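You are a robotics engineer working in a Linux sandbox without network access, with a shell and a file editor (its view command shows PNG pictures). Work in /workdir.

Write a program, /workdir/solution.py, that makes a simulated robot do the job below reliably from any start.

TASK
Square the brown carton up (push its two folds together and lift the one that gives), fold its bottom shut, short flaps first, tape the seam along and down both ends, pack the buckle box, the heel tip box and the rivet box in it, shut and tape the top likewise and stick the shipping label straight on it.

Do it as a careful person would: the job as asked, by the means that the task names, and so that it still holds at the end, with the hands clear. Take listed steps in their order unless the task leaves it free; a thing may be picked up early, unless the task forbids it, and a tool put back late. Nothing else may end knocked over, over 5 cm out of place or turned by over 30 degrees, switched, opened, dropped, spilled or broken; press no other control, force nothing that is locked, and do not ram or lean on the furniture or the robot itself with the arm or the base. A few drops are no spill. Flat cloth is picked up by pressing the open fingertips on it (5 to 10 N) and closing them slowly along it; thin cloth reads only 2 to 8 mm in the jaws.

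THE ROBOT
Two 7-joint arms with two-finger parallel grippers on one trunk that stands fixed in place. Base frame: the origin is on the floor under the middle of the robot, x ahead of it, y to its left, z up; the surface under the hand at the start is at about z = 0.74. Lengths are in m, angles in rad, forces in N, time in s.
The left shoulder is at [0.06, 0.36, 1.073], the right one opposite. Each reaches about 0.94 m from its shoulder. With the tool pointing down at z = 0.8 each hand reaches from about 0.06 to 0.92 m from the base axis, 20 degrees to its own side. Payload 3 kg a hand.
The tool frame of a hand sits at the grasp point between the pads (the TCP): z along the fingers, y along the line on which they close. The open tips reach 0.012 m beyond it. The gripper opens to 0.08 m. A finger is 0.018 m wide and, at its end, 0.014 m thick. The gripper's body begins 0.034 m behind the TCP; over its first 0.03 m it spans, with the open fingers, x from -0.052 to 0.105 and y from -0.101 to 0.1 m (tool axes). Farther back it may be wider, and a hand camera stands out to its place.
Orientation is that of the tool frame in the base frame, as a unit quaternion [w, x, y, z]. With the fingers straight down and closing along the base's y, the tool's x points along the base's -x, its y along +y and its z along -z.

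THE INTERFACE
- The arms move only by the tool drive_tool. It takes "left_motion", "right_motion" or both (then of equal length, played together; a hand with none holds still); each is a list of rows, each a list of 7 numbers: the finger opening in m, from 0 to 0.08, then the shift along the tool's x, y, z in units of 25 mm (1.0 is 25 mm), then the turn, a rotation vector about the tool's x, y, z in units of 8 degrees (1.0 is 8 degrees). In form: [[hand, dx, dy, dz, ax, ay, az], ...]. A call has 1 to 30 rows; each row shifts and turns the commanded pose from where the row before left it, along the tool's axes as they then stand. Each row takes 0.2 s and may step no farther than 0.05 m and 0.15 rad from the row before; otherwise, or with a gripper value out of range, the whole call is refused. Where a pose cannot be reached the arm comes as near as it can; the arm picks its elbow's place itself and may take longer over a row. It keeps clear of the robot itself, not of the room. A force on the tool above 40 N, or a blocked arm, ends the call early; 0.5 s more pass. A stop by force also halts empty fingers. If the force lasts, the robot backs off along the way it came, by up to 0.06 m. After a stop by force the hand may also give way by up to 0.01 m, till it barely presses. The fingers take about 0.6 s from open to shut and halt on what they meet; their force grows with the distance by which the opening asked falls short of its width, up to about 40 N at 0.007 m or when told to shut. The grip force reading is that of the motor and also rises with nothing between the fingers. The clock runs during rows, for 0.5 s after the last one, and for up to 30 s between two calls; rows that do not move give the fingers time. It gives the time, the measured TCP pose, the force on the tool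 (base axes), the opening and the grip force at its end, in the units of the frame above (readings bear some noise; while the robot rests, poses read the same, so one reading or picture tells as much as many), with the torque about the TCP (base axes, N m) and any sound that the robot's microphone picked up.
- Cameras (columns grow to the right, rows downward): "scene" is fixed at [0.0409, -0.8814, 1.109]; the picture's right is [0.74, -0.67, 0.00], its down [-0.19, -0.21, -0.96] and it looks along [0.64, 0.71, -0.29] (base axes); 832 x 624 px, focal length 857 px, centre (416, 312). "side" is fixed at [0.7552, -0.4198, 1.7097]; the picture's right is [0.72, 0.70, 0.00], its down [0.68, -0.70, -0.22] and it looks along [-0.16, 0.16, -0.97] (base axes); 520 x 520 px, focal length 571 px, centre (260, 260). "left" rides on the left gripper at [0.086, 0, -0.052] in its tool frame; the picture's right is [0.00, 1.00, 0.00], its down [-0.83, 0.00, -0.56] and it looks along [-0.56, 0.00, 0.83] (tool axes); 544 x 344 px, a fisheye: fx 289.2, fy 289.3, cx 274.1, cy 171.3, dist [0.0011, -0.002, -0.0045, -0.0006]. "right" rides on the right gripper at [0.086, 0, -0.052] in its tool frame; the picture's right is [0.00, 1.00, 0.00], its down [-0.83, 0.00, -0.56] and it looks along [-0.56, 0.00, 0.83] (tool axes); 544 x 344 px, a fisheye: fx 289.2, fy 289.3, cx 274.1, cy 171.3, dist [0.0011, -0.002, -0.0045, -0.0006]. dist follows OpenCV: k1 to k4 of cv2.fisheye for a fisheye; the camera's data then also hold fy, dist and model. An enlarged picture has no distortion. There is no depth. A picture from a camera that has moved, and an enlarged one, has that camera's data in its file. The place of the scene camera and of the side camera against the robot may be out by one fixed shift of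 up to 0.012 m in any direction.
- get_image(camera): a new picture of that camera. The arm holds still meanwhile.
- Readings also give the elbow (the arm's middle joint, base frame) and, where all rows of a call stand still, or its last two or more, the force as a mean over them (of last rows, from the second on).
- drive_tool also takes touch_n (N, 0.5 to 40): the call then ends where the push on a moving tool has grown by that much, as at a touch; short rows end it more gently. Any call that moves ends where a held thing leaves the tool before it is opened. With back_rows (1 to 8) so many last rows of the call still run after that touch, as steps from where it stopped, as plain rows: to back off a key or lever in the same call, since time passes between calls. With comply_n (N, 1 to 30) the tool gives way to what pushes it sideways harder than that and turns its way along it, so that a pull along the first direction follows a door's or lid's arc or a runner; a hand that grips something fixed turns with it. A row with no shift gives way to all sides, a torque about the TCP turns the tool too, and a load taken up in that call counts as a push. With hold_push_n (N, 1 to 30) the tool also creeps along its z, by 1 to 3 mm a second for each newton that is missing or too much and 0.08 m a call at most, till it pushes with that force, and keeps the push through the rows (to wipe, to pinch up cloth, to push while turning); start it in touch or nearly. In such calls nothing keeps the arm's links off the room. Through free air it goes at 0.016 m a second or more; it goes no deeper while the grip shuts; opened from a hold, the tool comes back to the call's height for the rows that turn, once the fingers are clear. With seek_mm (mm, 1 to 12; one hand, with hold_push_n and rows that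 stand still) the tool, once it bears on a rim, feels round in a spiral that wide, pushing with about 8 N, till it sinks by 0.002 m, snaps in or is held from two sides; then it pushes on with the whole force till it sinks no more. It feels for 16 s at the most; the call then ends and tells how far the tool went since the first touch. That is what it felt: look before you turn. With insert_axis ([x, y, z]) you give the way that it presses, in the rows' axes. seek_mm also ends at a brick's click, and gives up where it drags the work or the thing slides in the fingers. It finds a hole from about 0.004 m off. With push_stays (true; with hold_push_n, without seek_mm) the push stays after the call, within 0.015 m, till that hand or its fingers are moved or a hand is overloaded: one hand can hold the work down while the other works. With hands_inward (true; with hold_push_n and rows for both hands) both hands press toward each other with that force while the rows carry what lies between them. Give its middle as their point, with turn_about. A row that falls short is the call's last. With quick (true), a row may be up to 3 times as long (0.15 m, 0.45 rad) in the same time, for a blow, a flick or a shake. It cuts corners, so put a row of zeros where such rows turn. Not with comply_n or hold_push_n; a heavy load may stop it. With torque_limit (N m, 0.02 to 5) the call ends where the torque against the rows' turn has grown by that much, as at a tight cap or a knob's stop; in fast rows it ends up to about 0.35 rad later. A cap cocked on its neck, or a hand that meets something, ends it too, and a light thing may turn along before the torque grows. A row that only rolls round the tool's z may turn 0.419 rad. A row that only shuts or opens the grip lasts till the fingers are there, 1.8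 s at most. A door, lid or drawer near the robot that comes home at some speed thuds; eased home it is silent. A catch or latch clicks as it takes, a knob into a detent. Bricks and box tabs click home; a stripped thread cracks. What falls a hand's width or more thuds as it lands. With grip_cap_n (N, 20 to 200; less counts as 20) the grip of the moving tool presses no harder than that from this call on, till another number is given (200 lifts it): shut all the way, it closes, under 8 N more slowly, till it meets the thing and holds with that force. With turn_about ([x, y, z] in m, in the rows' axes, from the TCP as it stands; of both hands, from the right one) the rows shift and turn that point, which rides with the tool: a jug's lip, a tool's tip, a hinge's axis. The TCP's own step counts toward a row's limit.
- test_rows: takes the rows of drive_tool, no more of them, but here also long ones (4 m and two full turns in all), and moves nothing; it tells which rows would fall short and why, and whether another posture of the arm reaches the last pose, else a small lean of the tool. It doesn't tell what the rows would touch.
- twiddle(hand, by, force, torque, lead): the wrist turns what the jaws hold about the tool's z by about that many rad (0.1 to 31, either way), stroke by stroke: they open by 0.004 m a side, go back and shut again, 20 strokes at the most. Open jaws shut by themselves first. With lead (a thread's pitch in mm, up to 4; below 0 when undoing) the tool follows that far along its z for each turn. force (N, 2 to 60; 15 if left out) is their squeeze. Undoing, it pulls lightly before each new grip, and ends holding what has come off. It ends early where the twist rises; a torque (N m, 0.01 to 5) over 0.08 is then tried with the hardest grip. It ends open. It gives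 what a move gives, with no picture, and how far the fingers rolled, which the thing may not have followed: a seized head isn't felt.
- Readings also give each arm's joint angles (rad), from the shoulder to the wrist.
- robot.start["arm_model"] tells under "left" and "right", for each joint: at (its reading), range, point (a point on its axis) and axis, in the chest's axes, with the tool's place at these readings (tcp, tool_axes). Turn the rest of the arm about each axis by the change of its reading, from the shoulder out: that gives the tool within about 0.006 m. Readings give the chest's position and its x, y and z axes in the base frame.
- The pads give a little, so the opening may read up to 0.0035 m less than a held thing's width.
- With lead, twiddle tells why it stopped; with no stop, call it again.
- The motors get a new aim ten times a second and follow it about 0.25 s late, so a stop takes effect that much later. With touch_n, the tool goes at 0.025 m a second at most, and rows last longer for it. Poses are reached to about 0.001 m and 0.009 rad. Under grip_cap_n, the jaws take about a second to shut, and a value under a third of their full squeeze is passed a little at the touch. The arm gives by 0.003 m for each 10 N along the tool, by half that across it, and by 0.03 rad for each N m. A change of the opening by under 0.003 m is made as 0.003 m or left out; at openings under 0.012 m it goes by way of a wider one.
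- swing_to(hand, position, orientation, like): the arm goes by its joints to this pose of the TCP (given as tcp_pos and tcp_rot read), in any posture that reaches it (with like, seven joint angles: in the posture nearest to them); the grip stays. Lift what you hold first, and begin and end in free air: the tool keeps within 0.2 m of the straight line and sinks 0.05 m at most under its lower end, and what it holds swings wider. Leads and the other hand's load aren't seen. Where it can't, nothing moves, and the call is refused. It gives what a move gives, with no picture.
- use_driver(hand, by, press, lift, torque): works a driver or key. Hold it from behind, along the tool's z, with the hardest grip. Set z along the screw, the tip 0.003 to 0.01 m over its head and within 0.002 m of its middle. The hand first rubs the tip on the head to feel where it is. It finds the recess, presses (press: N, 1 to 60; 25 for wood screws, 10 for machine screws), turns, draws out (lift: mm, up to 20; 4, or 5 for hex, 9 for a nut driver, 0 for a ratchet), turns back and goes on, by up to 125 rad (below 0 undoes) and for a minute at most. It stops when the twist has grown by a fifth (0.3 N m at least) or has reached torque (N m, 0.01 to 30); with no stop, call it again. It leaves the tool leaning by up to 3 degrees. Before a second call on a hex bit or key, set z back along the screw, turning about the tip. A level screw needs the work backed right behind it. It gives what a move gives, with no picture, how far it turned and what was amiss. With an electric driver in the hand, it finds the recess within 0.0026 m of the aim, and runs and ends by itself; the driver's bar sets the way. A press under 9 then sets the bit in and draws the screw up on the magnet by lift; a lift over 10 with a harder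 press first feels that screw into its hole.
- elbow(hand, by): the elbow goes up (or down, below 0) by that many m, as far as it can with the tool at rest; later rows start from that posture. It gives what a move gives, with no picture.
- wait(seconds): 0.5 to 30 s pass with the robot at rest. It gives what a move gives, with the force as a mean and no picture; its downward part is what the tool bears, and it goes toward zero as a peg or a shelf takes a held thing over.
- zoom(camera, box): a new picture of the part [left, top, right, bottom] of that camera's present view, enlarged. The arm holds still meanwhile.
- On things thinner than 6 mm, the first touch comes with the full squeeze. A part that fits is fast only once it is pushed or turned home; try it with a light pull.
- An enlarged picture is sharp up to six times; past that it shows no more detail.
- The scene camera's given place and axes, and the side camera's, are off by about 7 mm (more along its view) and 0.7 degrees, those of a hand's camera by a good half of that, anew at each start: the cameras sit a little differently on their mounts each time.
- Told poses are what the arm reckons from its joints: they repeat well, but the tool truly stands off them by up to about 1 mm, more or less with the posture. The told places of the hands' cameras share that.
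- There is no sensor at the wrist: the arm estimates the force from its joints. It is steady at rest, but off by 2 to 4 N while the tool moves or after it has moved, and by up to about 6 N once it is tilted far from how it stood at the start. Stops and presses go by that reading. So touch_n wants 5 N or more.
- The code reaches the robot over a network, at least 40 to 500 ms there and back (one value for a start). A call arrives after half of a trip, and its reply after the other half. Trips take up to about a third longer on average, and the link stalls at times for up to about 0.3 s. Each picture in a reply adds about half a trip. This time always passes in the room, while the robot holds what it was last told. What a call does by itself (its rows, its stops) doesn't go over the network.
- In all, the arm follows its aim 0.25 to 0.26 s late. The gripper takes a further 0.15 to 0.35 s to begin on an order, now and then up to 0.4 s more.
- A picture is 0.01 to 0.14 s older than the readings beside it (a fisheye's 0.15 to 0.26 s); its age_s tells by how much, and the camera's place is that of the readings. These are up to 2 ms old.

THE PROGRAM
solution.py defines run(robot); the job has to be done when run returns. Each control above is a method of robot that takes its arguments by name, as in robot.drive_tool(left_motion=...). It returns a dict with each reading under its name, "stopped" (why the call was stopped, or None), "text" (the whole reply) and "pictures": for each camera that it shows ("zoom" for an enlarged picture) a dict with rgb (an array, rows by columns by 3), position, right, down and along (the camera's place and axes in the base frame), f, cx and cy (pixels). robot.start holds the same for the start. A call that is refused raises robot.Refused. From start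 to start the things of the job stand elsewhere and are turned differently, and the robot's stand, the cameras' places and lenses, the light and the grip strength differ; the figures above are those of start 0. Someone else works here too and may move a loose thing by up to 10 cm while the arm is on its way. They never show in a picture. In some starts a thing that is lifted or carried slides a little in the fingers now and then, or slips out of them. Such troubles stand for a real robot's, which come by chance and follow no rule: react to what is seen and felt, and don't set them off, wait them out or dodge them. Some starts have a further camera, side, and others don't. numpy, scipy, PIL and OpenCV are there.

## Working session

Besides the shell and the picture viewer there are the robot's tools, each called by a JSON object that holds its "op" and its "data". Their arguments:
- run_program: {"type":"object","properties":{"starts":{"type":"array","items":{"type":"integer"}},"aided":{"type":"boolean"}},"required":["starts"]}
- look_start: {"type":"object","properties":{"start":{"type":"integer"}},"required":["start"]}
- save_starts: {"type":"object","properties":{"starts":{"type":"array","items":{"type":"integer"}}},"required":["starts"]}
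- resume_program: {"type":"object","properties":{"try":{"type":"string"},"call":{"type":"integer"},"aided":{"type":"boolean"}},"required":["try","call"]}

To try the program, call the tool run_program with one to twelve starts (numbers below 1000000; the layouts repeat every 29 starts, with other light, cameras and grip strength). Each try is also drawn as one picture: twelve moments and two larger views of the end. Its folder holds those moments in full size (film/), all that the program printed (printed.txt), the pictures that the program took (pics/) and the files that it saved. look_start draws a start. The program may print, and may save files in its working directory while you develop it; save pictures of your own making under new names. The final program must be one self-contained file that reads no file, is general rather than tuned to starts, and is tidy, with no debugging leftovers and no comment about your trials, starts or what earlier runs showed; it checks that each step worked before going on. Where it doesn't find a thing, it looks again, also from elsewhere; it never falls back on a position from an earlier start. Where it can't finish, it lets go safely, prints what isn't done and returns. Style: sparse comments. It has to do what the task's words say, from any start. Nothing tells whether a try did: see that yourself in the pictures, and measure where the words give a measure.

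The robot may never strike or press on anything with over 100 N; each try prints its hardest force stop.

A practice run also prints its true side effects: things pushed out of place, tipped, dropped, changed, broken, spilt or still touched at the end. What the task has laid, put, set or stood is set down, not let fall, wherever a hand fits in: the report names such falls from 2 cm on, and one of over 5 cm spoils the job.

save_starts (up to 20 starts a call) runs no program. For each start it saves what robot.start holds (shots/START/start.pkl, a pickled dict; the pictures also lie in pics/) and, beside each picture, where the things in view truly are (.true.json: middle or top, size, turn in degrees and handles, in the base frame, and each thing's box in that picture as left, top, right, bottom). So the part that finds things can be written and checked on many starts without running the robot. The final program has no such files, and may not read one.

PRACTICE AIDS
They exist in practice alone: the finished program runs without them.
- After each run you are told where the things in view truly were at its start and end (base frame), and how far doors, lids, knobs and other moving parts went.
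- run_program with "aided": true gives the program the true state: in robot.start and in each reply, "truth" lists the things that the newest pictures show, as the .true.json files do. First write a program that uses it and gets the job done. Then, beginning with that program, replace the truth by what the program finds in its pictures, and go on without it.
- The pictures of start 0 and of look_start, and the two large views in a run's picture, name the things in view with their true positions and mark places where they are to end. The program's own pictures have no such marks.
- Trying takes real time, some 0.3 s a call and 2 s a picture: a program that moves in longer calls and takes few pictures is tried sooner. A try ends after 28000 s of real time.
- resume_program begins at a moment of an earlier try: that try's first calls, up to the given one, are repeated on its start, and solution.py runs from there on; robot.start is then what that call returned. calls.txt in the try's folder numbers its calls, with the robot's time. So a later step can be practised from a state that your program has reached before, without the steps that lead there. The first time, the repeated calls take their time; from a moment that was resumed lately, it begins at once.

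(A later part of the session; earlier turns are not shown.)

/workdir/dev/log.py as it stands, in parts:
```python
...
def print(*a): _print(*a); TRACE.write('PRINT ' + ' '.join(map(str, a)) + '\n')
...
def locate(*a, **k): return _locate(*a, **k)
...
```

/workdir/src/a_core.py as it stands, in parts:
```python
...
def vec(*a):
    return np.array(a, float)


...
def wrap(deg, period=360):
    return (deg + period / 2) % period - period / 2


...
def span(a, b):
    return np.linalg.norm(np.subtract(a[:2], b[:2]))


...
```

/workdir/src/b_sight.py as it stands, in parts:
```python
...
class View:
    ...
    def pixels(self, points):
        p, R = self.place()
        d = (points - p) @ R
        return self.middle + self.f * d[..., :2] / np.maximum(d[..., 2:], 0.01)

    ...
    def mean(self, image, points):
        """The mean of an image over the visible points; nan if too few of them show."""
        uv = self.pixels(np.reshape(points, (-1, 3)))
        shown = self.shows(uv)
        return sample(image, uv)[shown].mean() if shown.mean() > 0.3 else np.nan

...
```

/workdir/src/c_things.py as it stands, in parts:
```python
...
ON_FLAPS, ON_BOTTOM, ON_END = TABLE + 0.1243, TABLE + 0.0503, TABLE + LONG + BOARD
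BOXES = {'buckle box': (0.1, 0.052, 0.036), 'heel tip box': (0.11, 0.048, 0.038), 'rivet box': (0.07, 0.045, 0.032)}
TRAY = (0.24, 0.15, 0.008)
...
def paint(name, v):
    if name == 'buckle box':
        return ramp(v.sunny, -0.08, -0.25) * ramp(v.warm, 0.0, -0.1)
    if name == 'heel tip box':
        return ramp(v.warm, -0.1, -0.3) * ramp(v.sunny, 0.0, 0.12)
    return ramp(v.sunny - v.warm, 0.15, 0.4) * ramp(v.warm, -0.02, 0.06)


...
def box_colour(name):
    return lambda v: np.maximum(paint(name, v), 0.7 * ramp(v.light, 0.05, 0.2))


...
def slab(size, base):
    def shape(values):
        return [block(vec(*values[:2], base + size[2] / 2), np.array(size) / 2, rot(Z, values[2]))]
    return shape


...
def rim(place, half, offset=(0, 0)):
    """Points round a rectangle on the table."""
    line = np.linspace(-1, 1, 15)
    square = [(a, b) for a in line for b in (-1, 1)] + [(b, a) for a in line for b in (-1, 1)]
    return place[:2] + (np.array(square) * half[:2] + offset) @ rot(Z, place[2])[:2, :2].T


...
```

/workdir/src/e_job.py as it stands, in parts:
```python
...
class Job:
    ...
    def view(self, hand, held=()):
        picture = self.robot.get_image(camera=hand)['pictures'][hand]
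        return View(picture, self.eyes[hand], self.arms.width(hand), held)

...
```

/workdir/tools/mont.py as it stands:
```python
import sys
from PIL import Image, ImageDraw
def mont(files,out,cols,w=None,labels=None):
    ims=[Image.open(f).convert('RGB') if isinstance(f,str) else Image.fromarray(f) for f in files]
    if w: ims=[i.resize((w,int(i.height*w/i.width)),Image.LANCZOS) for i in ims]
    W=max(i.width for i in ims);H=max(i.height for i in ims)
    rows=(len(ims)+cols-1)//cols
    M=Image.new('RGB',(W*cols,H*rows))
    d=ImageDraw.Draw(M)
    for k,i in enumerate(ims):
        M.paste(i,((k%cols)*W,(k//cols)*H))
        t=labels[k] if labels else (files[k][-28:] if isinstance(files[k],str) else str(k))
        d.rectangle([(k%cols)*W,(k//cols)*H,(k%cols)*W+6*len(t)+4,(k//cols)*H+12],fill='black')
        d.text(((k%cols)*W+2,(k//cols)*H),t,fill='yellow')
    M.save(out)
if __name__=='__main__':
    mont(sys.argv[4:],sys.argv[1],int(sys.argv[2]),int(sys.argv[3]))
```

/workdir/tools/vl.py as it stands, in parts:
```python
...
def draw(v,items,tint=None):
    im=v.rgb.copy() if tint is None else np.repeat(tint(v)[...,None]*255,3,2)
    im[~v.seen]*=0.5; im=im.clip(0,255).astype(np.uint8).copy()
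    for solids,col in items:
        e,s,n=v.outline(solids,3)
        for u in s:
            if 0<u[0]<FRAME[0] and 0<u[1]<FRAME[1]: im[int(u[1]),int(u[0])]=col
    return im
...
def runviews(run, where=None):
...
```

```bash
cd /workdir; tools/s.sh 060; cat tools/t.sh tools/s.sh tools/vl.py dev/log.py build.sh tools/ed.py
```

```text
060_start0: 0@0 1@6 2@38 3@60 4@100 5@239 6@260 7@332 8@372 9@421 10@444 end@446 
 [55 upend:1054: row 4 (left hand): the force on the tool changed by as much as was ask] [281 put_in:1391: heard: thud] [303 put_in:1391: heard: thud] [325 put_in:1391: heard: thud]
060_start1: 0@0 1@6 end@27 
 [27 drag_flat:925: row 8 (right hand):  40 N ; the commanded pose is now the measured one]  27: PRINT FAILED 1 square_up: Trouble('an arm was blocked') at square_up:1020 lay_flat_ready:942 drag_flat:925 one:206 move:174 play:193

060_start16: 0@0 1@6 2@54 3@69 4@109 5@158 6@179 7@253 8@293 9@344 10@369 end@371 
 [202 put_in:1391: heard: thud] [224 put_in:1391: heard: thud]
060_start2: 0@0 1@6 2@62 3@84 4@124 5@174 6@195 7@295 8@335 9@383 10@407 end@409 
 [216 put_in:1382: heard: thud]  216: PRINT Trying again: a held thing slipped out
 [244 put_in:1391: heard: thud] [266 put_in:1391: heard: thud] [288 put_in:1391: heard: thud]
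060_start21: 0@0 1@6 end@72 
 [28 open_tube:984: row 26 (left hand):  40 N ; the commanded pose is now the measured one]  28: PRINT Trying again: an arm was blocked
  37:    SHORT left h: row 9 (row 9: the arm is stretched; short by 0.004 m and 0.017 rad)[[0.915, 1.138, 0.014, 0.452, 0.016, 1.487, -0.309]]
  37: PRINT Trying again: an arm fell short
  42:    SHORT left h: row 1 (row 1: the arm is stretched; short by 0.014 m and 0.0 rad)[[0.916, 1.098, 0.002, 0.445, 0.028, 1.527, -0.312]]
  46:    SHORT left h: row 11 (row 11: the arm is stretched; short by 0.009 m and 0.035 rad)[[0.923, 1.169, 0.059, 0.442, -0.03, 1.408, -0.342]]
  46: PRINT Trying again: an arm fell short
  51:    SHORT left h: row 1 (row 1: the arm is stretched; short by 0.019 m and 0.0 rad)[[0.916, 1.103, 0.072, 0.466, -0.038, 1.449, -0.34]]
  55:    SHORT left h: row 9 (row 9: the arm is stretched; short by 0.006 m and 0.017 rad)[[0.927, 1.138, 0.087, 0.482, -0.056, 1.4, -0.264]]
  55: PRINT Trying again: an arm fell short
  60:    SHORT left h: row 1 (row 1: the arm is stretched; short by 0.009 m and 0.0 rad)[[0.929, 1.073, 0.072, 0.497, -0.04, 1.443, -0.267]]
  64:    SHORT left h: row 9 (row 9: the arm is stretched; short by 0.009 m and 0.035 rad)[[0.944, 1.175, 0.038, 0.401, -0.012, 1.44, -0.269]]
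  64: PRINT Trying again: an arm fell short
  70: PRINT FAILED 1 square_up: Trouble('the carton would not open') at square_up:1030

060_start24: 0@0 1@6 end@86 
 [29 open_tube:984: row 22 (left hand):  40 N ; the commanded pose is now the measured one]  29: PRINT Trying again: an arm was blocked
  46: PRINT Trying again: the carton is not where it was seen
  63: PRINT Trying again: the carton is not where it was seen
  72:    SHORT left h: row 12 (row 12: the arm is stretched; short by 0.007 m and 0.017 rad)[[0.846, 1.232, 0.489, 0.356, -0.436, 1.508, -0.311]]
  72: PRINT Trying again: an arm fell short
  77:    SHORT left h: row 1 (row 1: the arm is stretched; short by 0.018 m and 0.0 rad)[[0.81, 1.127, 0.501, 0.459, -0.428, 1.522, -0.297]]
  81:    SHORT left h: row 12 (row 12: the arm is stretched; short by 0.008 m and 0.035 rad)[[0.852, 1.175, 0.405, 0.476, -0.344, 1.417, -0.278]]
  81: PRINT Trying again: an arm fell short
  86:    SHORT left h: row 1 (row 1: the arm is stretched; short by 0.026 m and 0.0 rad)[[0.88, 1.094, 0.271, 0.513, -0.215, 1.445, -0.302]]
  86: PRINT FAILED 1 square_up: Short('an arm fell short') at square_up:1028 release_folds:1011 let_go:873 rise:735 move:174 play:195

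060_start3: 0@0 1@6 2@54 3@76 4@116 5@260 6@280 end@354 
  294: PRINT Trying again: the buckle box was not found
  311: PRINT Trying again: the buckle box was not found
  328: PRINT Trying again: the buckle box was not found
  345: PRINT Trying again: the buckle box was not found
  353: PRINT FAILED 6 pack: Trouble('the buckle box could not be packed') at pack:1412

060_start5: 0@0 1@6 2@54 3@69 4@109 end@255 
  253: PRINT FAILED 4 tape_shut: Trouble('the tape would not stick') at tape_shut:1346

#!/bin/bash
# t.sh run [from stage] : trace without the fits
R=$(ls -d /workdir/runs/$1* | head -1)
awk -v k="${2:-0}" '/^== /{on=($2>=k)} on' $R/trace.txt | grep -v "${X:-zzzz}" | sed 's/ drive//; s/(0\./(./g; s/ 0\./ ./g; s/-0\./-./g; s/-0\([ ,)]\)/0\1/g' | cut -c1-${W:-170}
#!/bin/bash
# s.sh run... : short summary of dev runs
cd /workdir/runs
for n in "$@"; do for d in ${n}_*; do
echo "$d: $(grep '^== ' $d/trace.txt | awk '{printf "%s@%s ", $2, $NF}')"
awk '/^[0-9]/{n=$1} /^PRINT|SHORT/{print "  " n ": " $0} /STOP|thud/{s=$0; sub(/.*(STOP|SOUND)/,"",s); printf " [%s %s:%s]", $1, $3, s} END{print ""}' $d/trace.txt | cut -c1-${W:-230}
done; done
# exec this: final-style sources + helpers for offline vision tests
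import glob,json,pickle,sys,os,time
from PIL import Image
for f in sorted(glob.glob('/workdir/src/[a-c]_*.py')): exec(open(f).read())
np.set_printoptions(precision=4, suppress=True, linewidth=200)
sys.path.insert(0,'/workdir/tools')
from mont import mont
def loadpic(f):
    f=f.replace('.png','').replace('.json',''); c=json.load(open(f+'.json'))
    c['rgb']=np.array(Image.open(f+'.png').convert('RGB')); return c
def truth(s):
    T={}
    for f in glob.glob(f'/workdir/shots/{s}/pics/*.true.json'):
        for t in json.load(open(f))['things']: T[t['name']]=t
    return T
def loadlog(d):
    L=pickle.load(open(d+'/log.pkl','rb'))
    for e in L: e['cam']['rgb']=np.array(Image.open(d+'/'+e['file']).convert('RGB'))
    return L
def draw(v,items,tint=None):
    im=v.rgb.copy() if tint is None else np.repeat(tint(v)[...,None]*255,3,2)
    im[~v.seen]*=0.5; im=im.clip(0,255).astype(np.uint8).copy()
    for solids,col in items:
        e,s,n=v.outline(solids,3)
        for u in s:
            if 0<u[0]<FRAME[0] and 0<u[1]<FRAME[1]: im[int(u[1]),int(u[0])]=col
    return im
def flat_truth(T):
    c=T['brown carton']; return vec(*(np.array(c['centre'])+heading(c['yaw'])*0.075)[:2],c['yaw'])
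def runviews(run, where=None):
    d=sorted(glob.glob('/workdir/runs/'+run+'*'))[0]
    L=pickle.load(open(d+'/log.pkl','rb')); P=[f for f in sorted(glob.glob(d+'/pics/*.png')) if '/000_' not in f]
    out=[]
    for e,f in zip(L,P):
        if where and not e['where'].startswith(where): continue
        eye=Eye(); eye.mount=e['mount']; eye.cast=e['cast']
        out.append((e,View(loadpic(f),eye,e['w'])))
    return out
# ---- dev only
import pickle, sys, base64, traceback, time
np.set_printoptions(precision=4, suppress=True, linewidth=250)
TRACE = open('trace.txt', 'w', buffering=1)
JOINTS = open('joints.txt', 'w', buffering=1)
LOG = []; THINGS = []
_print = print
def print(*a): _print(*a); TRACE.write('PRINT ' + ' '.join(map(str, a)) + '\n')
def _f(v, k=3): return '(' + ' '.join(f'{x:.{k}f}' for x in v) + ')'
def _state(T):
    s = ''
    c = T.get('brown carton')
    if c: s += f" C{_f(c['centre'])} y{c['yaw']:.0f} t{c['tilt']}"
    for n in ('right wall', 'left wall'):
        if 'brown carton ' + n in T: s += f" w{T['brown carton ' + n]['now']:.0f}"; break
    for e in ('bottom', 'top'):
        s += ' ' + e[0].upper() + ':' + ','.join(f"{T[k]['now']:.0f}" if k in T else '' for n in ('left', 'right', 'front', 'back') for k in [f'brown carton {n} {e} flap'])
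    return s
class Spy:
    def __init__(s, robot, n): s.r = robot; s.n = n; s.start = robot.start; s.truth = {}
    def __getattr__(s, name):
        def call(**k):
            fr = sys._getframe(1); names = []
            while fr and len(names) < 1:
                if fr.f_code.co_name not in ('play', 'move', 'one', 'both', 'wait', 'pinch', 'view', 'look', '<listcomp>', 'look_from_sides', '_view', '<lambda>', 'follow', '<dictcomp>'): names.append(f'{fr.f_code.co_name}:{fr.f_lineno}')
                fr = fr.f_back
            r = getattr(s.r, name)(**k); s.n += 1
            T = s.truth = {t['name']: t for t in r.get('truth', [])}
            THINGS.append((s.n, names[0], {k: (t['centre'], t.get('yaw'), t.get('tilt')) for k, t in T.items() if not k.startswith('brown carton ')},
                           {h: (r[h + '_tcp_pos'], r[h + '_tcp_rot'], r[h + '_width']) for h in SIDE if h + '_tcp_pos' in r}))
            if name != 'get_image': pickle.dump(THINGS, open('things.pkl', 'wb'))
            line = f"{s.n} {r.get('clock', 0):.0f}s {names[0]} {name[:5]}"
            for h in SIDE:
                if h + '_tcp_pos' in r and (h + '_motion' in k or name == 'wait' or np.linalg.norm(r[h + '_contact_force']) > 5):
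                    line += f" {h[0].upper()}{_f(r[h + '_tcp_pos'])} F{_f(r[h + '_contact_force'], 0)} w{r[h + '_width'] * 1000:.1f}" + (f" T{r['right_ft_torque'][1]:.2f}" if h == 'right' and JOB.has_gun else '')
            if name != 'get_image': line += _state(T)
            if r.get("stopped"): line += " STOP " + r["stopped"].replace("stopped in row", "row").replace("the force on the tool passed its limit at", "").replace("(the readings are from after the stop)", "")[:70]
            for t in r.get('text', '').split('\n'):
                if 'out of reach' in t or 'fell short' in t: line += '\n   SHORT ' + t[:6] + t[t.find(':'):][:150] + str([r.get(h + '_joint angles') for h in SIDE if h in t[:6]])
            if 'left_joint angles' in r: JOINTS.write(f"{s.n} {names[0]} " + ' '.join(_f(r[h + '_joint angles'], 2) for h in SIDE) + '\n')
            for t in r.get('text', '').split('\n'):
                if 'sound' in t or 'heard' in t or 'thud' in t: line += ' SOUND ' + t[:60]
            if name != "get_image": TRACE.write(line + "\n")
            if name == 'get_image':
                LOG.append(dict(n=s.n, hand=k['camera'], where=names[0], truth=T, mount=JOB.eyes[k['camera']].mount.copy(), cast=JOB.eyes[k['camera']].cast, w=JOB.arms.width(k['camera'])))
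                pickle.dump(LOG, open('log.pkl', 'wb'))
            return r
        return call
def _watch(name):
    f = globals()[name]
    def g(*a, **k):
        r = f(*a, **k); c = sys._getframe(1).f_code.co_name
        if c not in ('calibrate',):
            if c == 'locate': c = sys._getframe(3).f_code.co_name
            TRACE.write(f'   {name} {c} {_f(r.values[:2], 4)} {_f(r.values[2:], 1)} m{r.match:.2f}' + (' ' + ' '.join(_f(e.mount * 1000, 1) for e in JOB.eyes.values()) if name == 'calibrate' else '') + '\n')
        return r
    globals()[name] = g
_watch('fit'); _watch('calibrate')
for _n in ('is_taped', 'filled', 'posture'):
    def _w(f, n=_n):
        def g(*a, **k):
            r = f(*a, **k); TRACE.write(f'   {n} -> {r}\n'); return r
        return g
    setattr(Job, _n, _w(getattr(Job, _n)))
_locate = locate
def locate(*a, **k): return _locate(*a, **k)
def run(robot):
    global JOB
    first, n = 0, 0
    if RESUME: first, n, state, aim = pickle.loads(base64.b64decode(RESUME))
    spy = Spy(robot, n); JOB = job = Job(spy)
    if RESUME:
        for h, (m, c) in state.pop('eyes').items(): job.eyes[h].mount, job.eyes[h].cast = m, c
        if 'gun_home' in state: state['lifted_from'] = {'tape gun': state.pop('gun_home')}
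        job.__dict__.update(state); job.arms.aim = {h: Pose(*a) for h, a in aim.items()}
    for k, stage in enumerate(job.stages()):
        stage = stage[-1] if isinstance(stage, tuple) else stage
        if k < first: continue
        state = {a: v for a, v in job.__dict__.items() if a not in ('robot', 'arms', 'eyes', 'views')}
        state['eyes'] = {h: (e.mount, e.cast) for h, e in job.eyes.items()}
        pickle.dump((k, spy.n, state, {h: tuple(a) for h, a in job.arms.aim.items()}), open(f'state_{k:02d}.pkl', 'wb'))
        TRACE.write(f'== {k} {stage.__name__} after call {spy.n}\n')
        if k > LAST: break
        try: stage()
        except Exception as e:
            tb = traceback.extract_tb(e.__traceback__)
            msg = f'FAILED {k} {stage.__name__}: {e!r} at ' + ' '.join(f'{t.name}:{t.lineno}' for t in tb[1:])
            print(msg); break
    TRACE.write(f'== end after call {spy.n}\n')
#!/bin/bash
# build.sh [last stage] [run stage] : development build; build.sh final
cd /workdir
if [ "$1" = final ]; then cat src/*.py > solution.py; python3 -m py_compile solution.py; exit; fi
python3 - "$@" <<'PY'
import sys,glob,base64,pickle
a=sys.argv[1:]; s=''.join(open(f).read() for f in sorted(glob.glob('src/*.py')))+open('dev/log.py').read()
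s+=f"LAST = {int(a[0]) if a else 99}\n"
if len(a)>1:
    b=open(f'runs/{a[1]}/state_{int(a[2]):02d}.pkl','rb').read(); b=pickle.dumps((int(a[3]),*pickle.loads(b)[1:])) if len(a)>3 else b; s+=f"RESUME = {base64.b64encode(b)!r}\n"; print('resume',a[1],'call',pickle.loads(b)[1])
else: s+="RESUME = None\n"
open('solution.py','w').write(s); compile(s,'solution.py','exec')
PY
def sub(f,a,b):
    f='/workdir/src/'+f if not f.startswith('/') else f
    s=open(f).read(); assert s.count(a)==1,(f,s.count(a),a); open(f,'w').write(s.replace(a,b))
def method(f,name,new):
    """replace a whole method or function"""
    import re
    f='/workdir/src/'+f; s=open(f).read()
    m=re.search(r'^( *)def '+name+r'\(.*?(?=^\1(?:def |@|# ----)|^def |^class |^# ----|\Z)',s,re.S|re.M); assert m,name
    old=m.group(0); tail=old[len(old.rstrip('\n')):]
    open(f,'w').write(s[:m.start()]+(new.strip('\n')+tail if new.strip() else '')+s[m.end():])
```

```bash
cd /workdir; W=190 tools/t.sh 060_start21 1 | sed -n 1,45p; echo; W=190 tools/t.sh 060_start24 1 | sed -n 14,40p; echo; W=190 tools/t.sh 060_start1 1 | tail -22
```

```text
== 1 square_up after call 6
7 9s find_tube:883 L(.544 -.255 1.054) F(-1 1 1) w80.0 R(.572 -.524 1.048) F(0 -1 0) w80.0 C(.630 -.336 .742) y-71 t0 w2 B:0,0,0,0 T:0,,0,0
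   fit find_tube (.6530 -.4061) (-71.4 2.2) m0.99
10 13s drag_flat:924 L(.470 .079 1.080) F(0 -2 0) w80.0 R(.653 -.406 .950) F(0 2 0) w80.0 C(.630 -.336 .742) y-71 t0 w2 B:0,0,0,0 T:0,,0,0
11 15s drag_flat:925 R(.654 -.406 .764) F(-4 0 9) w80.0 C(.630 -.336 .742) y-71 t0 w2 B:0,,0,0 T:0,0,0,0
12 21s drag_flat:926 R(.587 -.396 .780) F(0 1 -1) w80.0 C(.592 -.324 .742) y-89 t0 w2 B:0,0,0,0 T:0,,0,0
13 22s rise:735 R(.587 -.396 .960) F(0 0 0) w80.0 C(.592 -.324 .742) y-89 t0 w2 B:0,0,0,0 T:0,,0,0
14 25s find_tube:883 L(.501 -.272 1.049) F(0 -1 0) w80.0 R(.506 -.512 1.047) F(-1 1 0) w80.0 C(.592 -.324 .742) y-89 t0 w2 B:0,0,0,0 T:0,0,,0
   fit find_tube (.5939 -.3984) (-88.7 2.6) m0.98
17 28s calibrate_eyes:949 L(.464 -.276 .996) F(0 0 1) w80.0 R(.489 -.529 .987) F(0 1 1) w80.0 C(.592 -.324 .742) y-89 t0 w2 B:0,0,0,0 T:0,0,,0
20 32s calibrate_eyes:949 L(.592 -.227 1.002) F(0 -1 0) w80.0 R(.642 -.513 .987) F(-1 0 0) w80.0 C(.592 -.324 .742) y-89 t0 w2 B:0,0,,0 T:0,0,0,0
23 35s calibrate_eyes:949 L(.535 -.261 .995) F(0 0 0) w80.0 R(.553 -.510 .987) F(-1 0 2) w80.0 C(.592 -.324 .742) y-89 t0 w2 B:0,0,0,0 T:0,0,,0
   calibrate calibrate_eyes (.5941 -.4000) (-88.7) m0.99 (-1.6 1.6 3.2 5.7 -.7 4.1) (1.6 1.6 -1.5 2.1 -6.0 -4.9)
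26 43s open_tube:970 L(.589 -.203 .754) F(0 -1 0) w40.0 R(.598 -.600 .756) F(0 0 1) w40.0 C(.592 -.324 .742) y-89 t0 w2 B:0,0,0,0 T:0,0,0,
27 49s open_tube:978 L(.592 -.219 .753) F(1 16 1) w40.3 R(.598 -.589 .807) F(0 -12 2) w40.0 C(.594 -.334 .742) y-89 t0 w21 B:0,0,0,0 T:0,0,0,
28 57s open_tube:984 L(.593 -.306 .755) F(1 2 0) w39.7 R(.597 -.568 .901) F(0 -1 1) w40.0 C(.596 -.426 .746) y-89 t2 w82 B:0,0,0,0 T:0,0,,0 STOP row 26 (left hand):  40 N ; the commanded pos
PRINT Trying again: an arm was blocked
29 60s release_folds:1009 L(.593 -.304 .757) F(1 -1 0) w40.0 R(.599 -.627 .911) F(-1 0 0) w40.0 C(.600 -.430 .742) y-88 t0 w26 B:0,0,1,0 T:0,,0,0
30 61s release_folds:1010 R(.601 -.657 1.011) F(-1 0 0) w40.0 C(.600 -.430 .742) y-88 t0 w26 B:0,0,1,0 T:0,,0,0
31 62s let_go:870 L(.593 -.304 .757) F(1 -1 0) w60.0 R(.600 -.657 1.011) F(0 0 0) w60.0 C(.600 -.430 .742) y-88 t0 w26 B:0,0,1,0 T:0,,0,0
32 64s let_go:872 L(.592 -.287 .782) F(0 0 0) w60.0 R(.600 -.665 1.040) F(-1 0 0) w60.0 C(.600 -.430 .742) y-88 t0 w26 B:0,,1,0 T:0,,0,0
33 66s rise:735 L(.593 -.287 1.050) F(1 -1 0) w60.0 R(.600 -.665 1.050) F(-2 1 -1) w60.0 C(.600 -.430 .742) y-88 t0 w26 B:0,0,,0 T:0,0,,0
34 70s find_tube:883 L(.502 -.269 1.050) F(0 0 1) w80.0 R(.513 -.516 1.047) F(0 1 1) w80.0 C(.600 -.430 .742) y-88 t0 w26 B:0,0,1,0 T:0,0,,0
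   fit find_tube (.5996 -.4301) (-88.3 92.1) m0.36
   fit find_tube (.6011 -.4835) (-88.3 44.8) m0.56
   fit find_tube (.6022 -.4978) (-87.9 25.7) m0.93
37 74s open_tube:970 L(.545 -.286 1.005) F(0 0 0) w40.0 R(.562 -.602 1.031) F(-1 1 0) w40.0 C(.600 -.430 .742) y-88 t0 w26 B:0,0,1,0 T:0,0,,0
   SHORT left h: row 9 (row 9: the arm is stretched; short by .004 m and .017 rad)[[0.915, 1.138, .014, .452, .016, 1.487, -.309]]
PRINT Trying again: an arm fell short
38 77s release_folds:1009 L(.546 -.284 1.007) F(0 -1 0) w40.0 R(.564 -.662 1.041) F(-1 1 0) w40.0 C(.600 -.430 .742) y-88 t0 w26 B:0,0,,0 T:0,0,,0
39 78s release_folds:1010 R(.565 -.693 1.141) F(0 1 0) w40.0 C(.600 -.430 .742) y-88 t0 w26 B:0,0,1,0 T:0,,0,0
40 80s let_go:870 L(.546 -.284 1.007) F(1 -1 0) w60.0 R(.564 -.693 1.140) F(0 1 0) w60.0 C(.600 -.430 .742) y-88 t0 w26 B:0,0,1,0 T:0,,0,0
41 81s let_go:872 L(.544 -.281 1.036) F(0 -1 0) w60.0 R(.565 -.697 1.171) F(0 1 0) w60.0 C(.600 -.430 .742) y-88 t0 w26 B:0,0,1,0 T:0,,0,0
42 82s rise:735 L(.544 -.281 1.036) F(1 -1 0) w60.0 C(.600 -.430 .742) y-88 t0 w26 B:0,0,1,0 T:0,,0,0
   SHORT left h: row 1 (row 1: the arm is stretched; short by .014 m and .0 rad)[[0.916, 1.098, .002, .445, .028, 1.527, -.312]]
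43 85s find_tube:883 L(.476 -.310 1.046) F(1 -1 0) w80.0 R(.520 -.615 1.046) F(-1 -1 0) w80.0 C(.600 -.430 .742) y-88 t0 w26 B:0,0,1,0 T:,0,,0
   fit find_tube (.6002 -.4306) (-87.8 92.0) m0.34
   fit find_tube (.6024 -.5299) (-88.4 61.7) m0.37
   fit find_tube (.6023 -.4974) (-88.0 25.7) m0.91
46 89s open_tube:970 L(.542 -.307 .994) F(1 -1 0) w40.0 R(.575 -.661 1.027) F(-1 0 1) w40.0 C(.600 -.430 .742) y-88 t0 w26 B:0,0,1,0 T:0,0,,0
   SHORT left h: row 11 (row 11: the arm is stretched; short by .009 m and .035 rad)[[0.923, 1.169, .059, .442, -.03, 1.408, -.342]]
PRINT Trying again: an arm fell short
47 92s release_folds:1009 L(.542 -.305 .996) F(0 0 0) w40.0 R(.577 -.721 1.037) F(0 1 0) w40.0 C(.600 -.430 .742) y-88 t0 w26 B:0,0,1,0 T:0,,,0
48 93s release_folds:1010 R(.578 -.751 1.137) F(-1 0 0) w40.0 C(.600 -.430 .742) y-88 t0 w26 B:0,0,1,0 T:0,,0,0
49 95s let_go:870 L(.542 -.305 .996) F(0 0 0) w60.0 R(.578 -.751 1.137) F(-1 1 0) w60.0 C(.600 -.430 .742) y-88 t0 w26 B:0,0,1,0 T:0,,0,0

   calibrate calibrate_eyes (.5677 -.2723) (-87.9) m0.99 (-1.1 1.9 3.5 4.8 -2.0 -2.5) (1.9 1.8 -2.1 2.4 1.6 1.3)
27 49s open_tube:970 L(.561 -.074 .754) F(0 0 1) w39.9 R(.575 -.473 .756) F(0 0 1) w39.9 C(.564 -.197 .742) y-88 t0 w2 B:0,0,0,0 T:0,0,0,
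28 55s open_tube:978 L(.563 -.090 .753) F(0 18 4) w39.9 R(.574 -.461 .806) F(0 -14 2) w39.9 C(.566 -.205 .742) y-88 t0 w21 B:0,0,0,0 T:0,0,0,
29 60s open_tube:984 L(.564 -.150 .755) F(0 3 1) w39.9 R(.575 -.446 .890) F(-1 -1 1) w39.9 C(.567 -.268 .744) y-88 t1 w67 B:0,0,0,0 T:0,0,,0 STOP row 22 (left hand):  40 N ; the commanded po
PRINT Trying again: an arm was blocked
30 63s release_folds:1009 L(.564 -.146 .757) F(0 2 2) w39.9 R(.576 -.506 .900) F(-1 1 0) w39.9 C(.567 -.268 .742) y-88 t0 w19 B:0,,0,0 T:0,0,0,0
31 65s release_folds:1010 R(.577 -.535 1.000) F(-1 0 0) w39.9 C(.567 -.268 .742) y-88 t0 w19 B:0,,0,0 T:0,,0,0
32 66s let_go:870 L(.564 -.146 .757) F(0 1 2) w59.8 R(.577 -.535 1.000) F(-1 0 1) w59.8 C(.567 -.268 .742) y-88 t0 w19 B:0,,0,0 T:0,,0,0
33 68s let_go:872 L(.562 -.137 .786) F(0 0 0) w59.8 R(.577 -.544 1.029) F(-1 0 0) w59.8 C(.567 -.268 .742) y-88 t0 w19 B:0,,0, T:0,,0,0
34 70s rise:735 L(.564 -.135 1.050) F(0 0 1) w59.8 R(.577 -.543 1.050) F(-1 0 0) w59.8 C(.567 -.268 .742) y-88 t0 w19 B:0,0,,0 T:0,0,,0
35 74s find_tube:883 L(.486 -.154 1.048) F(1 1 1) w80.1 R(.485 -.388 1.047) F(0 0 0) w80.1 C(.567 -.268 .742) y-88 t0 w19 B:0,0,0,0 T:0,0,,0
   fit find_tube (.5735 -.3718) (-87.2 76.9) m0.40
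   fit find_tube (.5735 -.3712) (-87.1 76.5) m0.42
   fit find_tube (.5708 -.3392) (-88.1 18.3) m0.91
38 82s open_tube:970 L(.565 -.144 .754) F(1 -1 2) w39.9 R(.577 -.534 .798) F(-1 0 1) w39.9 C(.567 -.268 .742) y-88 t0 w19 B:0,0,,0 T:0,0,0,0
39 84s open_tube:983 L(.566 -.152 .754) F(0 7 1) w39.9 R(.576 -.526 .799) F(0 -4 1) w40.3 C(.567 -.268 .742) y-88 t0 w20 B:0,0,0, T:0,0,0,0
40 90s open_tube:984 L(.568 -.244 .758) F(3 2 -2) w39.9 R(.576 -.501 .896) F(-2 -1 1) w39.9 C(.570 -.363 .768) y-88 t9 w71 B:0,0,,0 T:0,0,0,0
41 91s bear:223 R(.576 -.501 .892) F(-2 -2 2) w39.9 C(.569 -.364 .766) y-88 t8 w72 B:0,0,,0 T:0,0,0,0
42 92s bear:223 R(.576 -.501 .889) F(-1 -2 2) w39.9 C(.569 -.364 .764) y-88 t7 w73 B:0,0,,0 T:0,0,0,0
43 93s bear:223 R(.576 -.501 .886) F(-2 -1 2) w39.9 C(.570 -.364 .763) y-88 t6 w74 B:0,0,,0 T:0,0,0,0
44 94s bear:223 R(.576 -.501 .883) F(-1 -2 3) w39.9 C(.570 -.364 .762) y-88 t5 w75 B:0,0,,0 T:0,0,0,0
45 95s bear:223 R(.576 -.501 .880) F(0 -2 2) w39.9 C(.570 -.364 .760) y-88 t4 w76 B:0,0,,0 T:0,0,0,0
46 96s bear:223 R(.576 -.501 .877) F(-1 -2 2) w39.9 C(.570 -.364 .759) y-88 t4 w77 B:0,0,,0 T:0,0,0,0
PRINT Trying again: the carton is not where it was seen
47 99s release_folds:1009 L(.568 -.241 .759) F(2 0 0) w39.9 R(.578 -.560 .887) F(-1 0 0) w39.9 C(.569 -.362 .763) y-88 t7 w49 B:0,0,,0 T:0,0,0,0
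48 101s release_folds:1010 R(.580 -.589 .987) F(-2 1 2) w39.9 C(.569 -.359 .742) y-88 t0 w27 B:0,,0,0 T:0,0,0,0
49 104s let_go:870 L(.568 -.242 .759) F(1 0 2) w59.8 R(.579 -.590 .987) F(-1 0 2) w59.8 C(.569 -.359 .742) y-88 t0 w27 B:0,,0,0 T:0,0,0,0

== 1 square_up after call 6
7 8s find_tube:883 L(.439 -.182 1.047) F(0 -1 0) w80.0 R(.440 -.415 1.047) F(-1 0 1) w80.0 C(.535 -.223 .742) y-100 t0 w2 B:0,,0,0 T:0,,0,0
   fit find_tube (.5211 -.2961) (-99.5 1.8) m0.99
10 12s find:801 R(.457 -.562 1.001) F(0 -1 -1) w80.0 C(.535 -.223 .742) y-100 t0 w2 B:0,,0,0 T:0,,0,0
   fit find (.5287 -.5782) (-2.0) m0.72
12 14s pick:813 R(.481 -.595 .899) F(-1 -2 -1) w80.0 C(.535 -.223 .742) y-100 t0 w2 B:0,0,0,0 T:0,,,0
   fit pick (.5296 -.5787) (-2.1) m0.95
14 15s pick:818 R(.482 -.595 .799) F(-1 -1 2) w60.1 C(.535 -.223 .742) y-100 t0 w2 B:0,0,0,0 T:,0,,0
15 17s pick:819 R(.482 -.594 .769) F(0 -2 1) w60.1 C(.535 -.223 .742) y-100 t0 w2 B:0,0,0,0 T:,0,,0
16 19s pick:819 R(.482 -.594 .769) F(-2 -2 4) w22.0 C(.535 -.223 .742) y-100 t0 w2 B:0,0,0,0 T:,0,,0
17 19s pick:819 R(.482 -.594 .769) F(0 -2 2) w22.0 C(.535 -.223 .742) y-100 t0 w2 B:0,0,0,0 T:,0,,0
18 21s pick:822 R(.482 -.594 .798) F(0 -1 -4) w22.0 C(.535 -.223 .742) y-100 t0 w2 B:0,0,0,0 T:,0,,0
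19 22s put_gun:835 R(.482 -.634 .788) F(0 0 -4) w22.0 T0.20 C(.535 -.223 .742) y-100 t0 w2 B:0,0,0,0 T:,0,,0
20 24s put_gun:836 R(.482 -.634 .769) F(-1 -2 -4) w22.0 T0.07 C(.535 -.223 .742) y-100 t0 w2 B:0,0,0,0 T:,0,,0
21 25s put_gun:837 R(.483 -.634 .769) F(-2 -2 0) w60.1 T-.27 C(.535 -.223 .742) y-100 t0 w2 B:0,0,0,0 T:,0,,0
22 27s rise:735 R(.482 -.634 .980) F(-1 0 0) w60.1 C(.535 -.223 .742) y-100 t0 w2 B:0,0,0,0 T:0,0,,
23 29s find_tube:883 L(.439 -.179 1.048) F(1 -1 0) w80.0 R(.439 -.412 1.047) F(-1 -2 0) w80.0 C(.535 -.223 .742) y-100 t0 w2 B:0,0,0,0 T:0,0,,0
   fit find_tube (.5213 -.2962) (-99.5 1.7) m0.99
26 32s drag_flat:924 L(.469 .081 1.081) F(2 0 0) w80.0 R(.522 -.296 .950) F(-1 -2 0) w80.0 C(.535 -.223 .742) y-100 t0 w2 B:0,,0,0 T:0,,0,0
27 34s drag_flat:925 R(.521 -.296 .765) F(0 -1 1) w80.0 C(.535 -.223 .742) y-100 t0 w2 B:0,,0,0 T:0,,0,0 STOP row 8 (right hand):  40 N ; the commanded pose is now the measured one
PRINT FAILED 1 square_up: Trouble('an arm was blocked') at square_up:1020 lay_flat_ready:942 drag_flat:925 one:206 move:174 play:193
== end after call 27
```

```bash
cd /workdir; ls runs/060_start21; sed -n 25,30p runs/060_start21/calls.txt | cut -c1-600; cat runs/060_start21/joints.txt | sed -n 12,20p
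```

```text
calls.txt
film
film.png
joints.txt
log.pkl
pics
printed.txt
solution.py
state_00.pkl
state_01.pkl
things.pkl
trace.txt
25 35.7 s get_image
26 43.2 s drive_tool
27 49.3 s drive_tool
28 57.0 s drive_tool
29 59.8 s drive_tool
30 61.1 s drive_tool
26 open_tube:970 (0.61 1.16 0.31 1.11 -0.30 0.85 -0.62) (-0.16 0.73 -0.30 1.90 0.66 0.77 0.61)
27 open_tube:978 (0.64 1.24 0.31 0.97 -0.29 0.92 -0.63) (-0.12 0.61 -0.34 1.96 0.60 0.81 0.67)
28 open_tube:984 (0.76 1.38 0.22 0.80 0.31 0.59 -1.03) (-0.05 0.40 -0.40 2.01 0.48 0.94 0.80)
29 release_folds:1009 (0.75 1.36 0.23 0.83 0.32 0.57 -1.04) (-0.13 0.46 -0.42 1.88 0.48 1.03 0.73)
30 release_folds:1010 (0.75 1.36 0.23 0.83 0.32 0.57 -1.04) (-0.16 0.38 -0.46 1.74 0.40 1.25 0.78)
31 let_go:870 (0.75 1.36 0.23 0.83 0.32 0.57 -1.04) (-0.16 0.38 -0.46 1.74 0.40 1.25 0.78)
32 let_go:872 (0.70 1.22 0.25 1.04 0.34 0.52 -1.07) (-0.17 0.36 -0.47 1.68 0.38 1.32 0.79)
33 rise:735 (0.69 0.81 0.23 1.09 0.27 0.85 -0.88) (-0.17 0.36 -0.47 1.67 0.38 1.34 0.80)
34 find_tube:883 (0.98 0.74 -0.03 1.04 0.02 1.30 -0.01) (-0.04 -0.19 -0.29 2.34 -0.04 0.97 -1.26)
```

```bash
cd /workdir; W=190 tools/t.sh 060_start3 6 | sed -n 1,28p; cat > /tmp/a.py <<'E'
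exec(open('/workdir/tools/vl.py').read())
V=runviews('060_start3','find:')
print([(e['n'],e['hand']) for e,v in V])
ims=[draw(v,[]) for e,v in V if 280<e['n']<296]
Image.fromarray(np.vstack([np.hstack(ims[:2]),np.hstack(ims[2:4])])).resize((1200,780)).save('/workdir/v/a.png')
E
python3 /tmp/a.py
```

```text
== 6 pack after call 280
281 632s find_carton:1147 L(.478 -.153 1.046) F(-1 0 0) w80.0 R(.477 -.416 1.044) F(-1 -1 0) w80.0 C(.603 -.284 .790) y-90 t90 w90 B:90,90,,90 T:0,0,1,1
   fit fit_carton (.5258 -.2848) (89.8 90.6 .5 .8 1.2 -1.7) m0.86
284 634s filled:1397 L(.469 .080 1.079) F(0 0 0) w80.0 C(.603 -.284 .790) y-90 t90 w90 B:,90,90,90 T:0,0,1,1
285 638s filled:1398 R(.550 -.285 1.002) F(-1 -1 -1) w80.0 C(.603 -.284 .790) y-90 t90 w90 B:90,90,90, T:0,0,1,1
   filled -> .005592490080744028
287 640s put_in:1379 L(.469 .451 1.079) F(0 0 0) w80.0 C(.603 -.284 .790) y-90 t90 w90 B:90,90,90, T:0,0,1,1
288 643s find:801 R(.476 .030 1.001) F(0 1 0) w80.0 C(.603 -.284 .790) y-90 t90 w90 B:90,,,90 T:0,,1,1
   fit find (.6024 .1176) (144.9) m0.67
290 645s find:801 R(.453 .088 1.046) F(0 0 0) w80.0 C(.603 -.284 .790) y-90 t90 w90 B:90,,, T:0,,1,1
   fit find (.6029 .1172) (144.9) m0.77
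292 649s find:801 R(.497 -.030 1.044) F(-1 1 0) w80.0 C(.603 -.284 .790) y-90 t90 w90 B:90,,90,90 T:0,,1,1
   fit find (.5775 .0803) (145.2) m0.37
294 651s find:801 R(.409 .006 1.133) F(0 0 1) w80.0 C(.603 -.284 .790) y-90 t90 w90 B:,,, T:0,,1,1
   fit find (.6205 .1300) (145.2) m0.47
PRINT Trying again: the buckle box was not found
296 653s let_go:870 L(.469 .450 1.079) F(0 0 0) w80.0 R(.409 .006 1.133) F(1 0 1) w80.0 C(.603 -.284 .790) y-90 t90 w90 B:,,, T:0,,1,1
297 654s let_go:872 L(.469 .450 1.110) F(0 0 0) w80.0 R(.412 .007 1.163) F(0 0 0) w80.0 C(.603 -.284 .790) y-90 t90 w90 B:,,, T:0,,,1
298 658s find_carton:1147 L(.478 -.153 1.043) F(-1 2 0) w80.0 R(.477 -.416 1.043) F(1 -2 -2) w80.0 C(.603 -.284 .790) y-90 t90 w90 B:90,90,,90 T:0,0,1,1
   fit fit_carton (.5258 -.2849) (89.9 90.4 .3 1.0 .6 -3.6) m0.87
301 661s filled:1397 L(.470 .079 1.080) F(0 1 1) w80.0 C(.603 -.284 .790) y-90 t90 w90 B:,90,90,90 T:0,0,1,1
302 664s filled:1398 R(.549 -.284 1.002) F(0 -1 0) w80.0 C(.603 -.284 .790) y-90 t90 w90 B:90,90,90, T:0,0,1,1
   filled -> .0036192380357533693
304 667s put_in:1379 L(.469 .450 1.079) F(-1 0 0) w80.0 C(.603 -.284 .790) y-90 t90 w90 B:90,90,90, T:0,0,1,1
305 669s find:801 R(.476 .029 1.001) F(0 0 0) w80.0 C(.603 -.284 .790) y-90 t90 w90 B:90,,,90 T:0,,1,1
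   fit find (.6027 .1171) (145.0) m0.67
307 672s find:801 R(.453 .089 1.045) F(0 -1 0) w80.0 C(.603 -.284 .790) y-90 t90 w90 B:90,,, T:0,,1,1
   fit find (.6030 .1172) (145.0) m0.77
[(11, 'right'), (123, 'right'), (171, 'right'), (219, 'right'), (289, 'right'), (291, 'right'), (293, 'right'), (295, 'right'), (306, 'right'), (308, 'right'), (310, 'right'), (312, 'right'), (323, 'right'), (325, 'right'), (327, 'right'), (329, 'right'), (340, 'right'), (342, 'right'), (344, 'right'), (346, 'right')]
```

View /workdir/v/a.png

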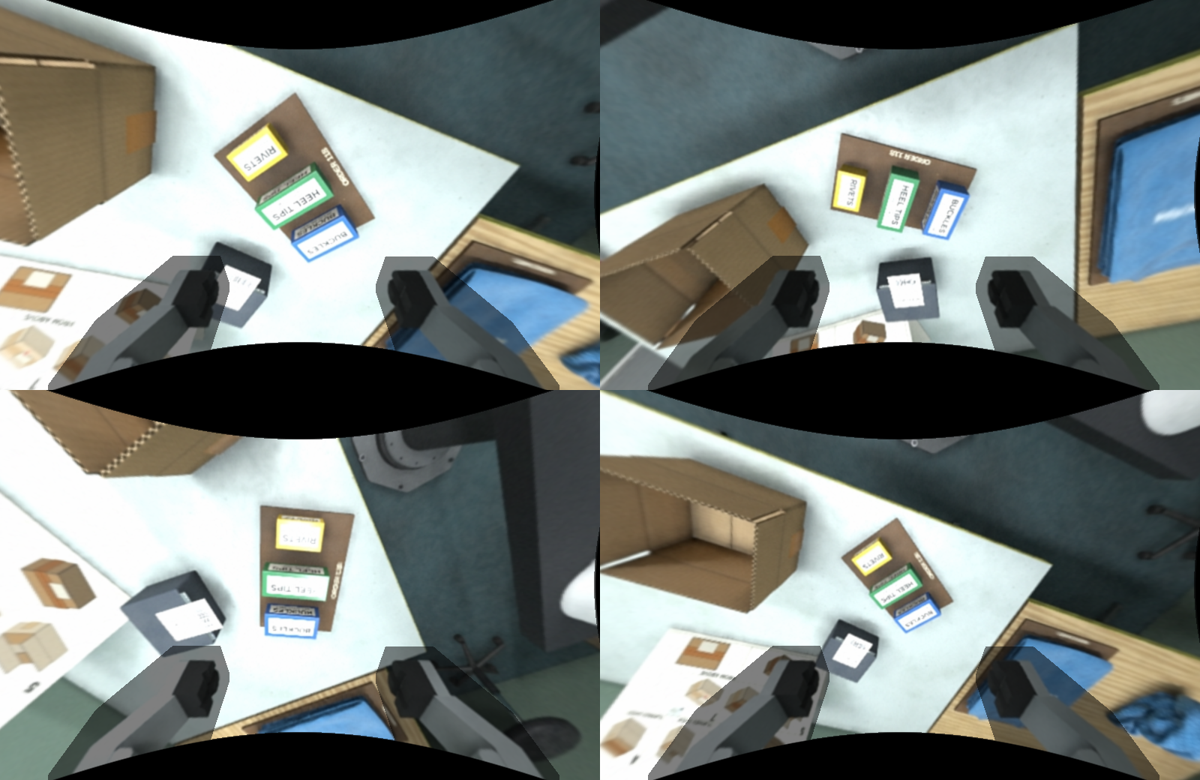

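```bash
cd /workdir; cat > /tmp/a.py <<'E'
exec(open('/workdir/tools/vl.py').read())
def framed(view,name,place,top,inset=0.0025):
    size=np.array(BOXES[name]); 
    pts=lambda half: np.column_stack([rim(place,half),np.full(60,top)])
    t=paint(name,view)
    return view.mean(t,pts(size/2-inset)),view.mean(t,pts(size/2-0.014))
for run in sorted(glob.glob('/workdir/runs/060_*'))+sorted(glob.glob('/workdir/runs/058_*')):
    r=os.path.basename(run)
    try: V=runviews(r+'/',None) if 0 else runviews(r,('find:',))
    except Exception as ex: print(r,ex); continue
    n=0
    for e,v in V:
        T=e['truth']
        if 'rivet box' not in T or e['n']<150 or n>5: continue
        for name in BOXES:
            if name not in T: continue
            c=np.array(T[name]['centre'])
            if abs(c[2]-0.748-BOXES[name][2]/2)>0.004: continue
            uv=v.pixels(c[None])[0]
            if np.linalg.norm(uv-v.middle)>170: continue
            tr=T['rivet box']['centre']
            f=locate([v],slab(BOXES[name],0.748),box_colour(name),vec(*(c[:2]+(0.05,-0.04)),0),0.16,range(0,180,10))
            n+=1/3
            top=0.748+BOXES[name][2]
            print(r,e['n'],e['hand'],name[:4],f'err {span(f.values,c)*1000:.0f} {wrap(f.values[2]-T[name]["yaw"],180):.0f} m{f.match:.2f}',' '.join('%.2f'%x for i in (0.0015,0.0025,0.0035) for x in framed(v,name,f.values,top,i)[:1]),'%.2f'%framed(v,name,f.values,top)[1])
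E
python3 /tmp/a.py 2>&1 | head -90
```

```text
060_start0 269 right buck err 1 0 m0.91 0.73 0.76 0.76 0.00
060_start0 269 right heel err 2 0 m1.00 0.94 1.00 1.00 0.00
060_start0 269 right rive err 2 0 m1.00 0.87 0.96 0.99 0.00
060_start0 291 right heel err 2 0 m1.00 0.93 1.00 1.00 0.00
060_start0 291 right rive err 2 0 m1.00 0.86 0.96 0.99 0.00
060_start0 313 right rive err 2 -0 m1.00 0.90 0.98 1.00 0.00
060_start16 188 left buck err 1 0 m0.70 0.96 1.00 1.00 0.00
060_start16 188 left heel err 2 0 m0.81 0.91 0.98 1.00 0.00
060_start16 188 left rive err 1 0 m0.97 0.97 0.95 0.88 0.00
060_start16 190 left buck err 1 0 m1.00 0.95 1.00 1.00 0.00
060_start16 190 left heel err 0 -0 m1.00 0.83 0.94 0.98 0.00
060_start16 190 left rive err 0 -0 m0.97 0.66 0.66 0.62 0.00
060_start16 212 left heel err 1 0 m0.81 0.91 0.99 1.00 0.00
060_start16 212 left rive err 1 0 m0.97 0.97 0.96 0.88 0.00
060_start16 234 left rive err 1 0 m0.97 0.97 0.95 0.88 0.00
060_start2 204 right buck err 2 -0 m0.71 0.98 1.00 1.00 0.00
060_start2 204 right heel err 3 0 m1.00 0.91 0.99 1.00 0.00
060_start2 204 right rive err 2 -0 m0.65 0.66 0.65 0.62 0.00
060_start2 206 right buck err 3 0 m0.62 0.98 1.00 1.00 0.00
060_start2 206 right heel err 17 0 m0.52 0.13 0.07 0.06 0.47
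060_start2 206 right rive err 4 -0 m1.00 0.97 0.95 0.88 0.00
060_start2 208 right buck err 3 0 m1.00 0.99 1.00 1.00 0.00
060_start2 208 right heel err 3 0 m0.93 0.53 0.60 0.63 0.00
060_start2 208 right rive err 2 -0 m0.80 0.45 0.45 0.40 0.00
060_start2 228 right buck err 2 0 m0.71 0.98 1.00 1.00 0.00
060_start2 228 right heel err 4 0 m1.00 0.91 0.99 1.00 0.00
060_start2 228 right rive err 3 -0 m0.70 0.63 0.63 0.60 0.00
060_start2 230 right buck err 3 1 m0.56 0.96 1.00 1.00 0.00
060_start2 230 right heel err 4 -0 m0.53 0.80 0.94 1.00 0.00
060_start2 230 right rive err 4 -0 m1.00 0.97 0.94 0.88 0.00
060_start2 232 right buck err 2 0 m1.00 0.98 1.00 1.00 0.00
060_start2 232 right heel err 3 0 m0.93 0.51 0.59 0.64 0.00
060_start2 232 right rive err 2 -0 m0.80 0.45 0.45 0.40 0.00
060_start3 289 right buck err 2 -0 m0.67 0.86 0.98 1.00 0.00
060_start3 289 right heel err 2 -0 m0.71 0.98 1.00 1.00 0.00
060_start3 289 right rive err 2 0 m1.00 0.63 0.43 0.35 0.00
060_start3 291 right buck err 1 -0 m0.77 0.94 0.99 1.00 0.00
060_start3 291 right heel err 1 0 m1.00 0.97 1.00 1.00 0.00
060_start3 291 right rive err 1 3 m0.81 0.63 0.57 0.46 0.00
060_start3 293 right buck err 27 -0 m0.53 0.23 0.26 0.27 0.10
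060_start3 293 right heel err 4 0 m0.48 0.39 0.41 0.58 0.00
060_start3 293 right rive err 67 -4 m0.19 0.19 0.19 0.16 0.00
060_start3 295 right buck err 1 -0 m0.60 0.88 0.97 1.00 0.00
060_start3 295 right heel err 1 0 m0.61 0.96 0.99 1.00 0.00
060_start3 295 right rive err 1 1 m0.81 0.72 0.58 0.45 0.00
060_start3 306 right buck err 1 0 m0.67 0.90 0.99 1.00 0.00
060_start3 306 right heel err 1 0 m0.58 0.99 1.00 1.00 0.00
060_start3 306 right rive err 2 0 m1.00 0.69 0.51 0.41 0.00
060_start3 308 right buck err 1 -0 m0.77 0.88 0.97 1.00 0.00
060_start3 308 right heel err 2 0 m1.00 0.95 1.00 1.00 0.00
060_start3 308 right rive err 1 3 m0.78 0.56 0.51 0.41 0.00
058_start13 194 right buck err 1 -0 m0.74 0.97 1.00 1.00 0.00
058_start13 194 right heel err 2 0 m0.69 0.95 1.00 1.00 0.00
058_start13 194 right rive err 2 0 m1.00 1.00 1.00 1.00 0.00
058_start13 196 right buck err 2 1 m0.95 0.95 1.00 1.00 0.00
058_start13 196 right heel err 2 0 m1.00 0.94 1.00 1.00 0.00
058_start13 196 right rive err 3 0 m0.79 0.94 0.99 0.95 0.00
058_start13 218 right heel err 2 0 m0.69 0.94 1.00 1.00 0.00
058_start13 218 right rive err 2 0 m1.00 1.00 1.00 1.00 0.00
058_start13 220 right heel err 2 0 m1.00 0.94 1.00 1.00 0.00
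058_start13 220 right rive err 3 0 m0.80 0.94 0.99 0.95 0.00
058_start13 242 right rive err 2 0 m1.00 1.00 1.00 1.00 0.00
058_start15 199 left buck err 1 -0 m0.69 0.95 1.00 1.00 0.00
058_start15 199 left heel err 0 -1 m0.62 0.79 0.92 0.97 0.00
058_start15 199 left rive err 1 -1 m0.97 0.96 0.96 0.92 0.00
058_start15 201 left buck err 1 -0 m0.73 0.95 1.00 1.00 0.00
058_start15 201 left heel err 2 -1 m0.69 0.33 0.47 0.57 0.00
058_start15 201 left rive err 4 -1 m0.56 0.25 0.34 0.44 0.00
058_start15 203 left buck err 2 -0 m1.00 0.89 0.99 1.00 0.00
058_start15 203 left heel err 1 -0 m0.61 0.75 0.86 0.91 0.00
058_start15 203 left rive err 0 -0 m1.00 0.75 0.76 0.70 0.00
058_start15 225 left heel err 1 -1 m0.83 0.73 0.88 0.97 0.00
058_start15 225 left rive err 2 -0 m0.97 0.96 0.95 0.92 0.00
058_start15 247 left rive err 1 -0 m0.97 0.96 0.96 0.93 0.00
058_start4 193 left buck err 3 -1 m1.00 0.96 1.00 1.00 0.00
058_start4 193 left heel err 3 -1 m0.98 0.90 1.00 1.00 0.00
058_start4 193 left rive err 3 -1 m0.97 0.86 0.96 0.97 0.00
058_start4 215 left heel err 2 -1 m0.98 0.90 0.99 1.00 0.00
058_start4 215 left rive err 2 -1 m0.97 0.86 0.96 0.97 0.00
058_start4 237 left rive err 3 -1 m0.97 0.85 0.96 0.97 0.00
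```

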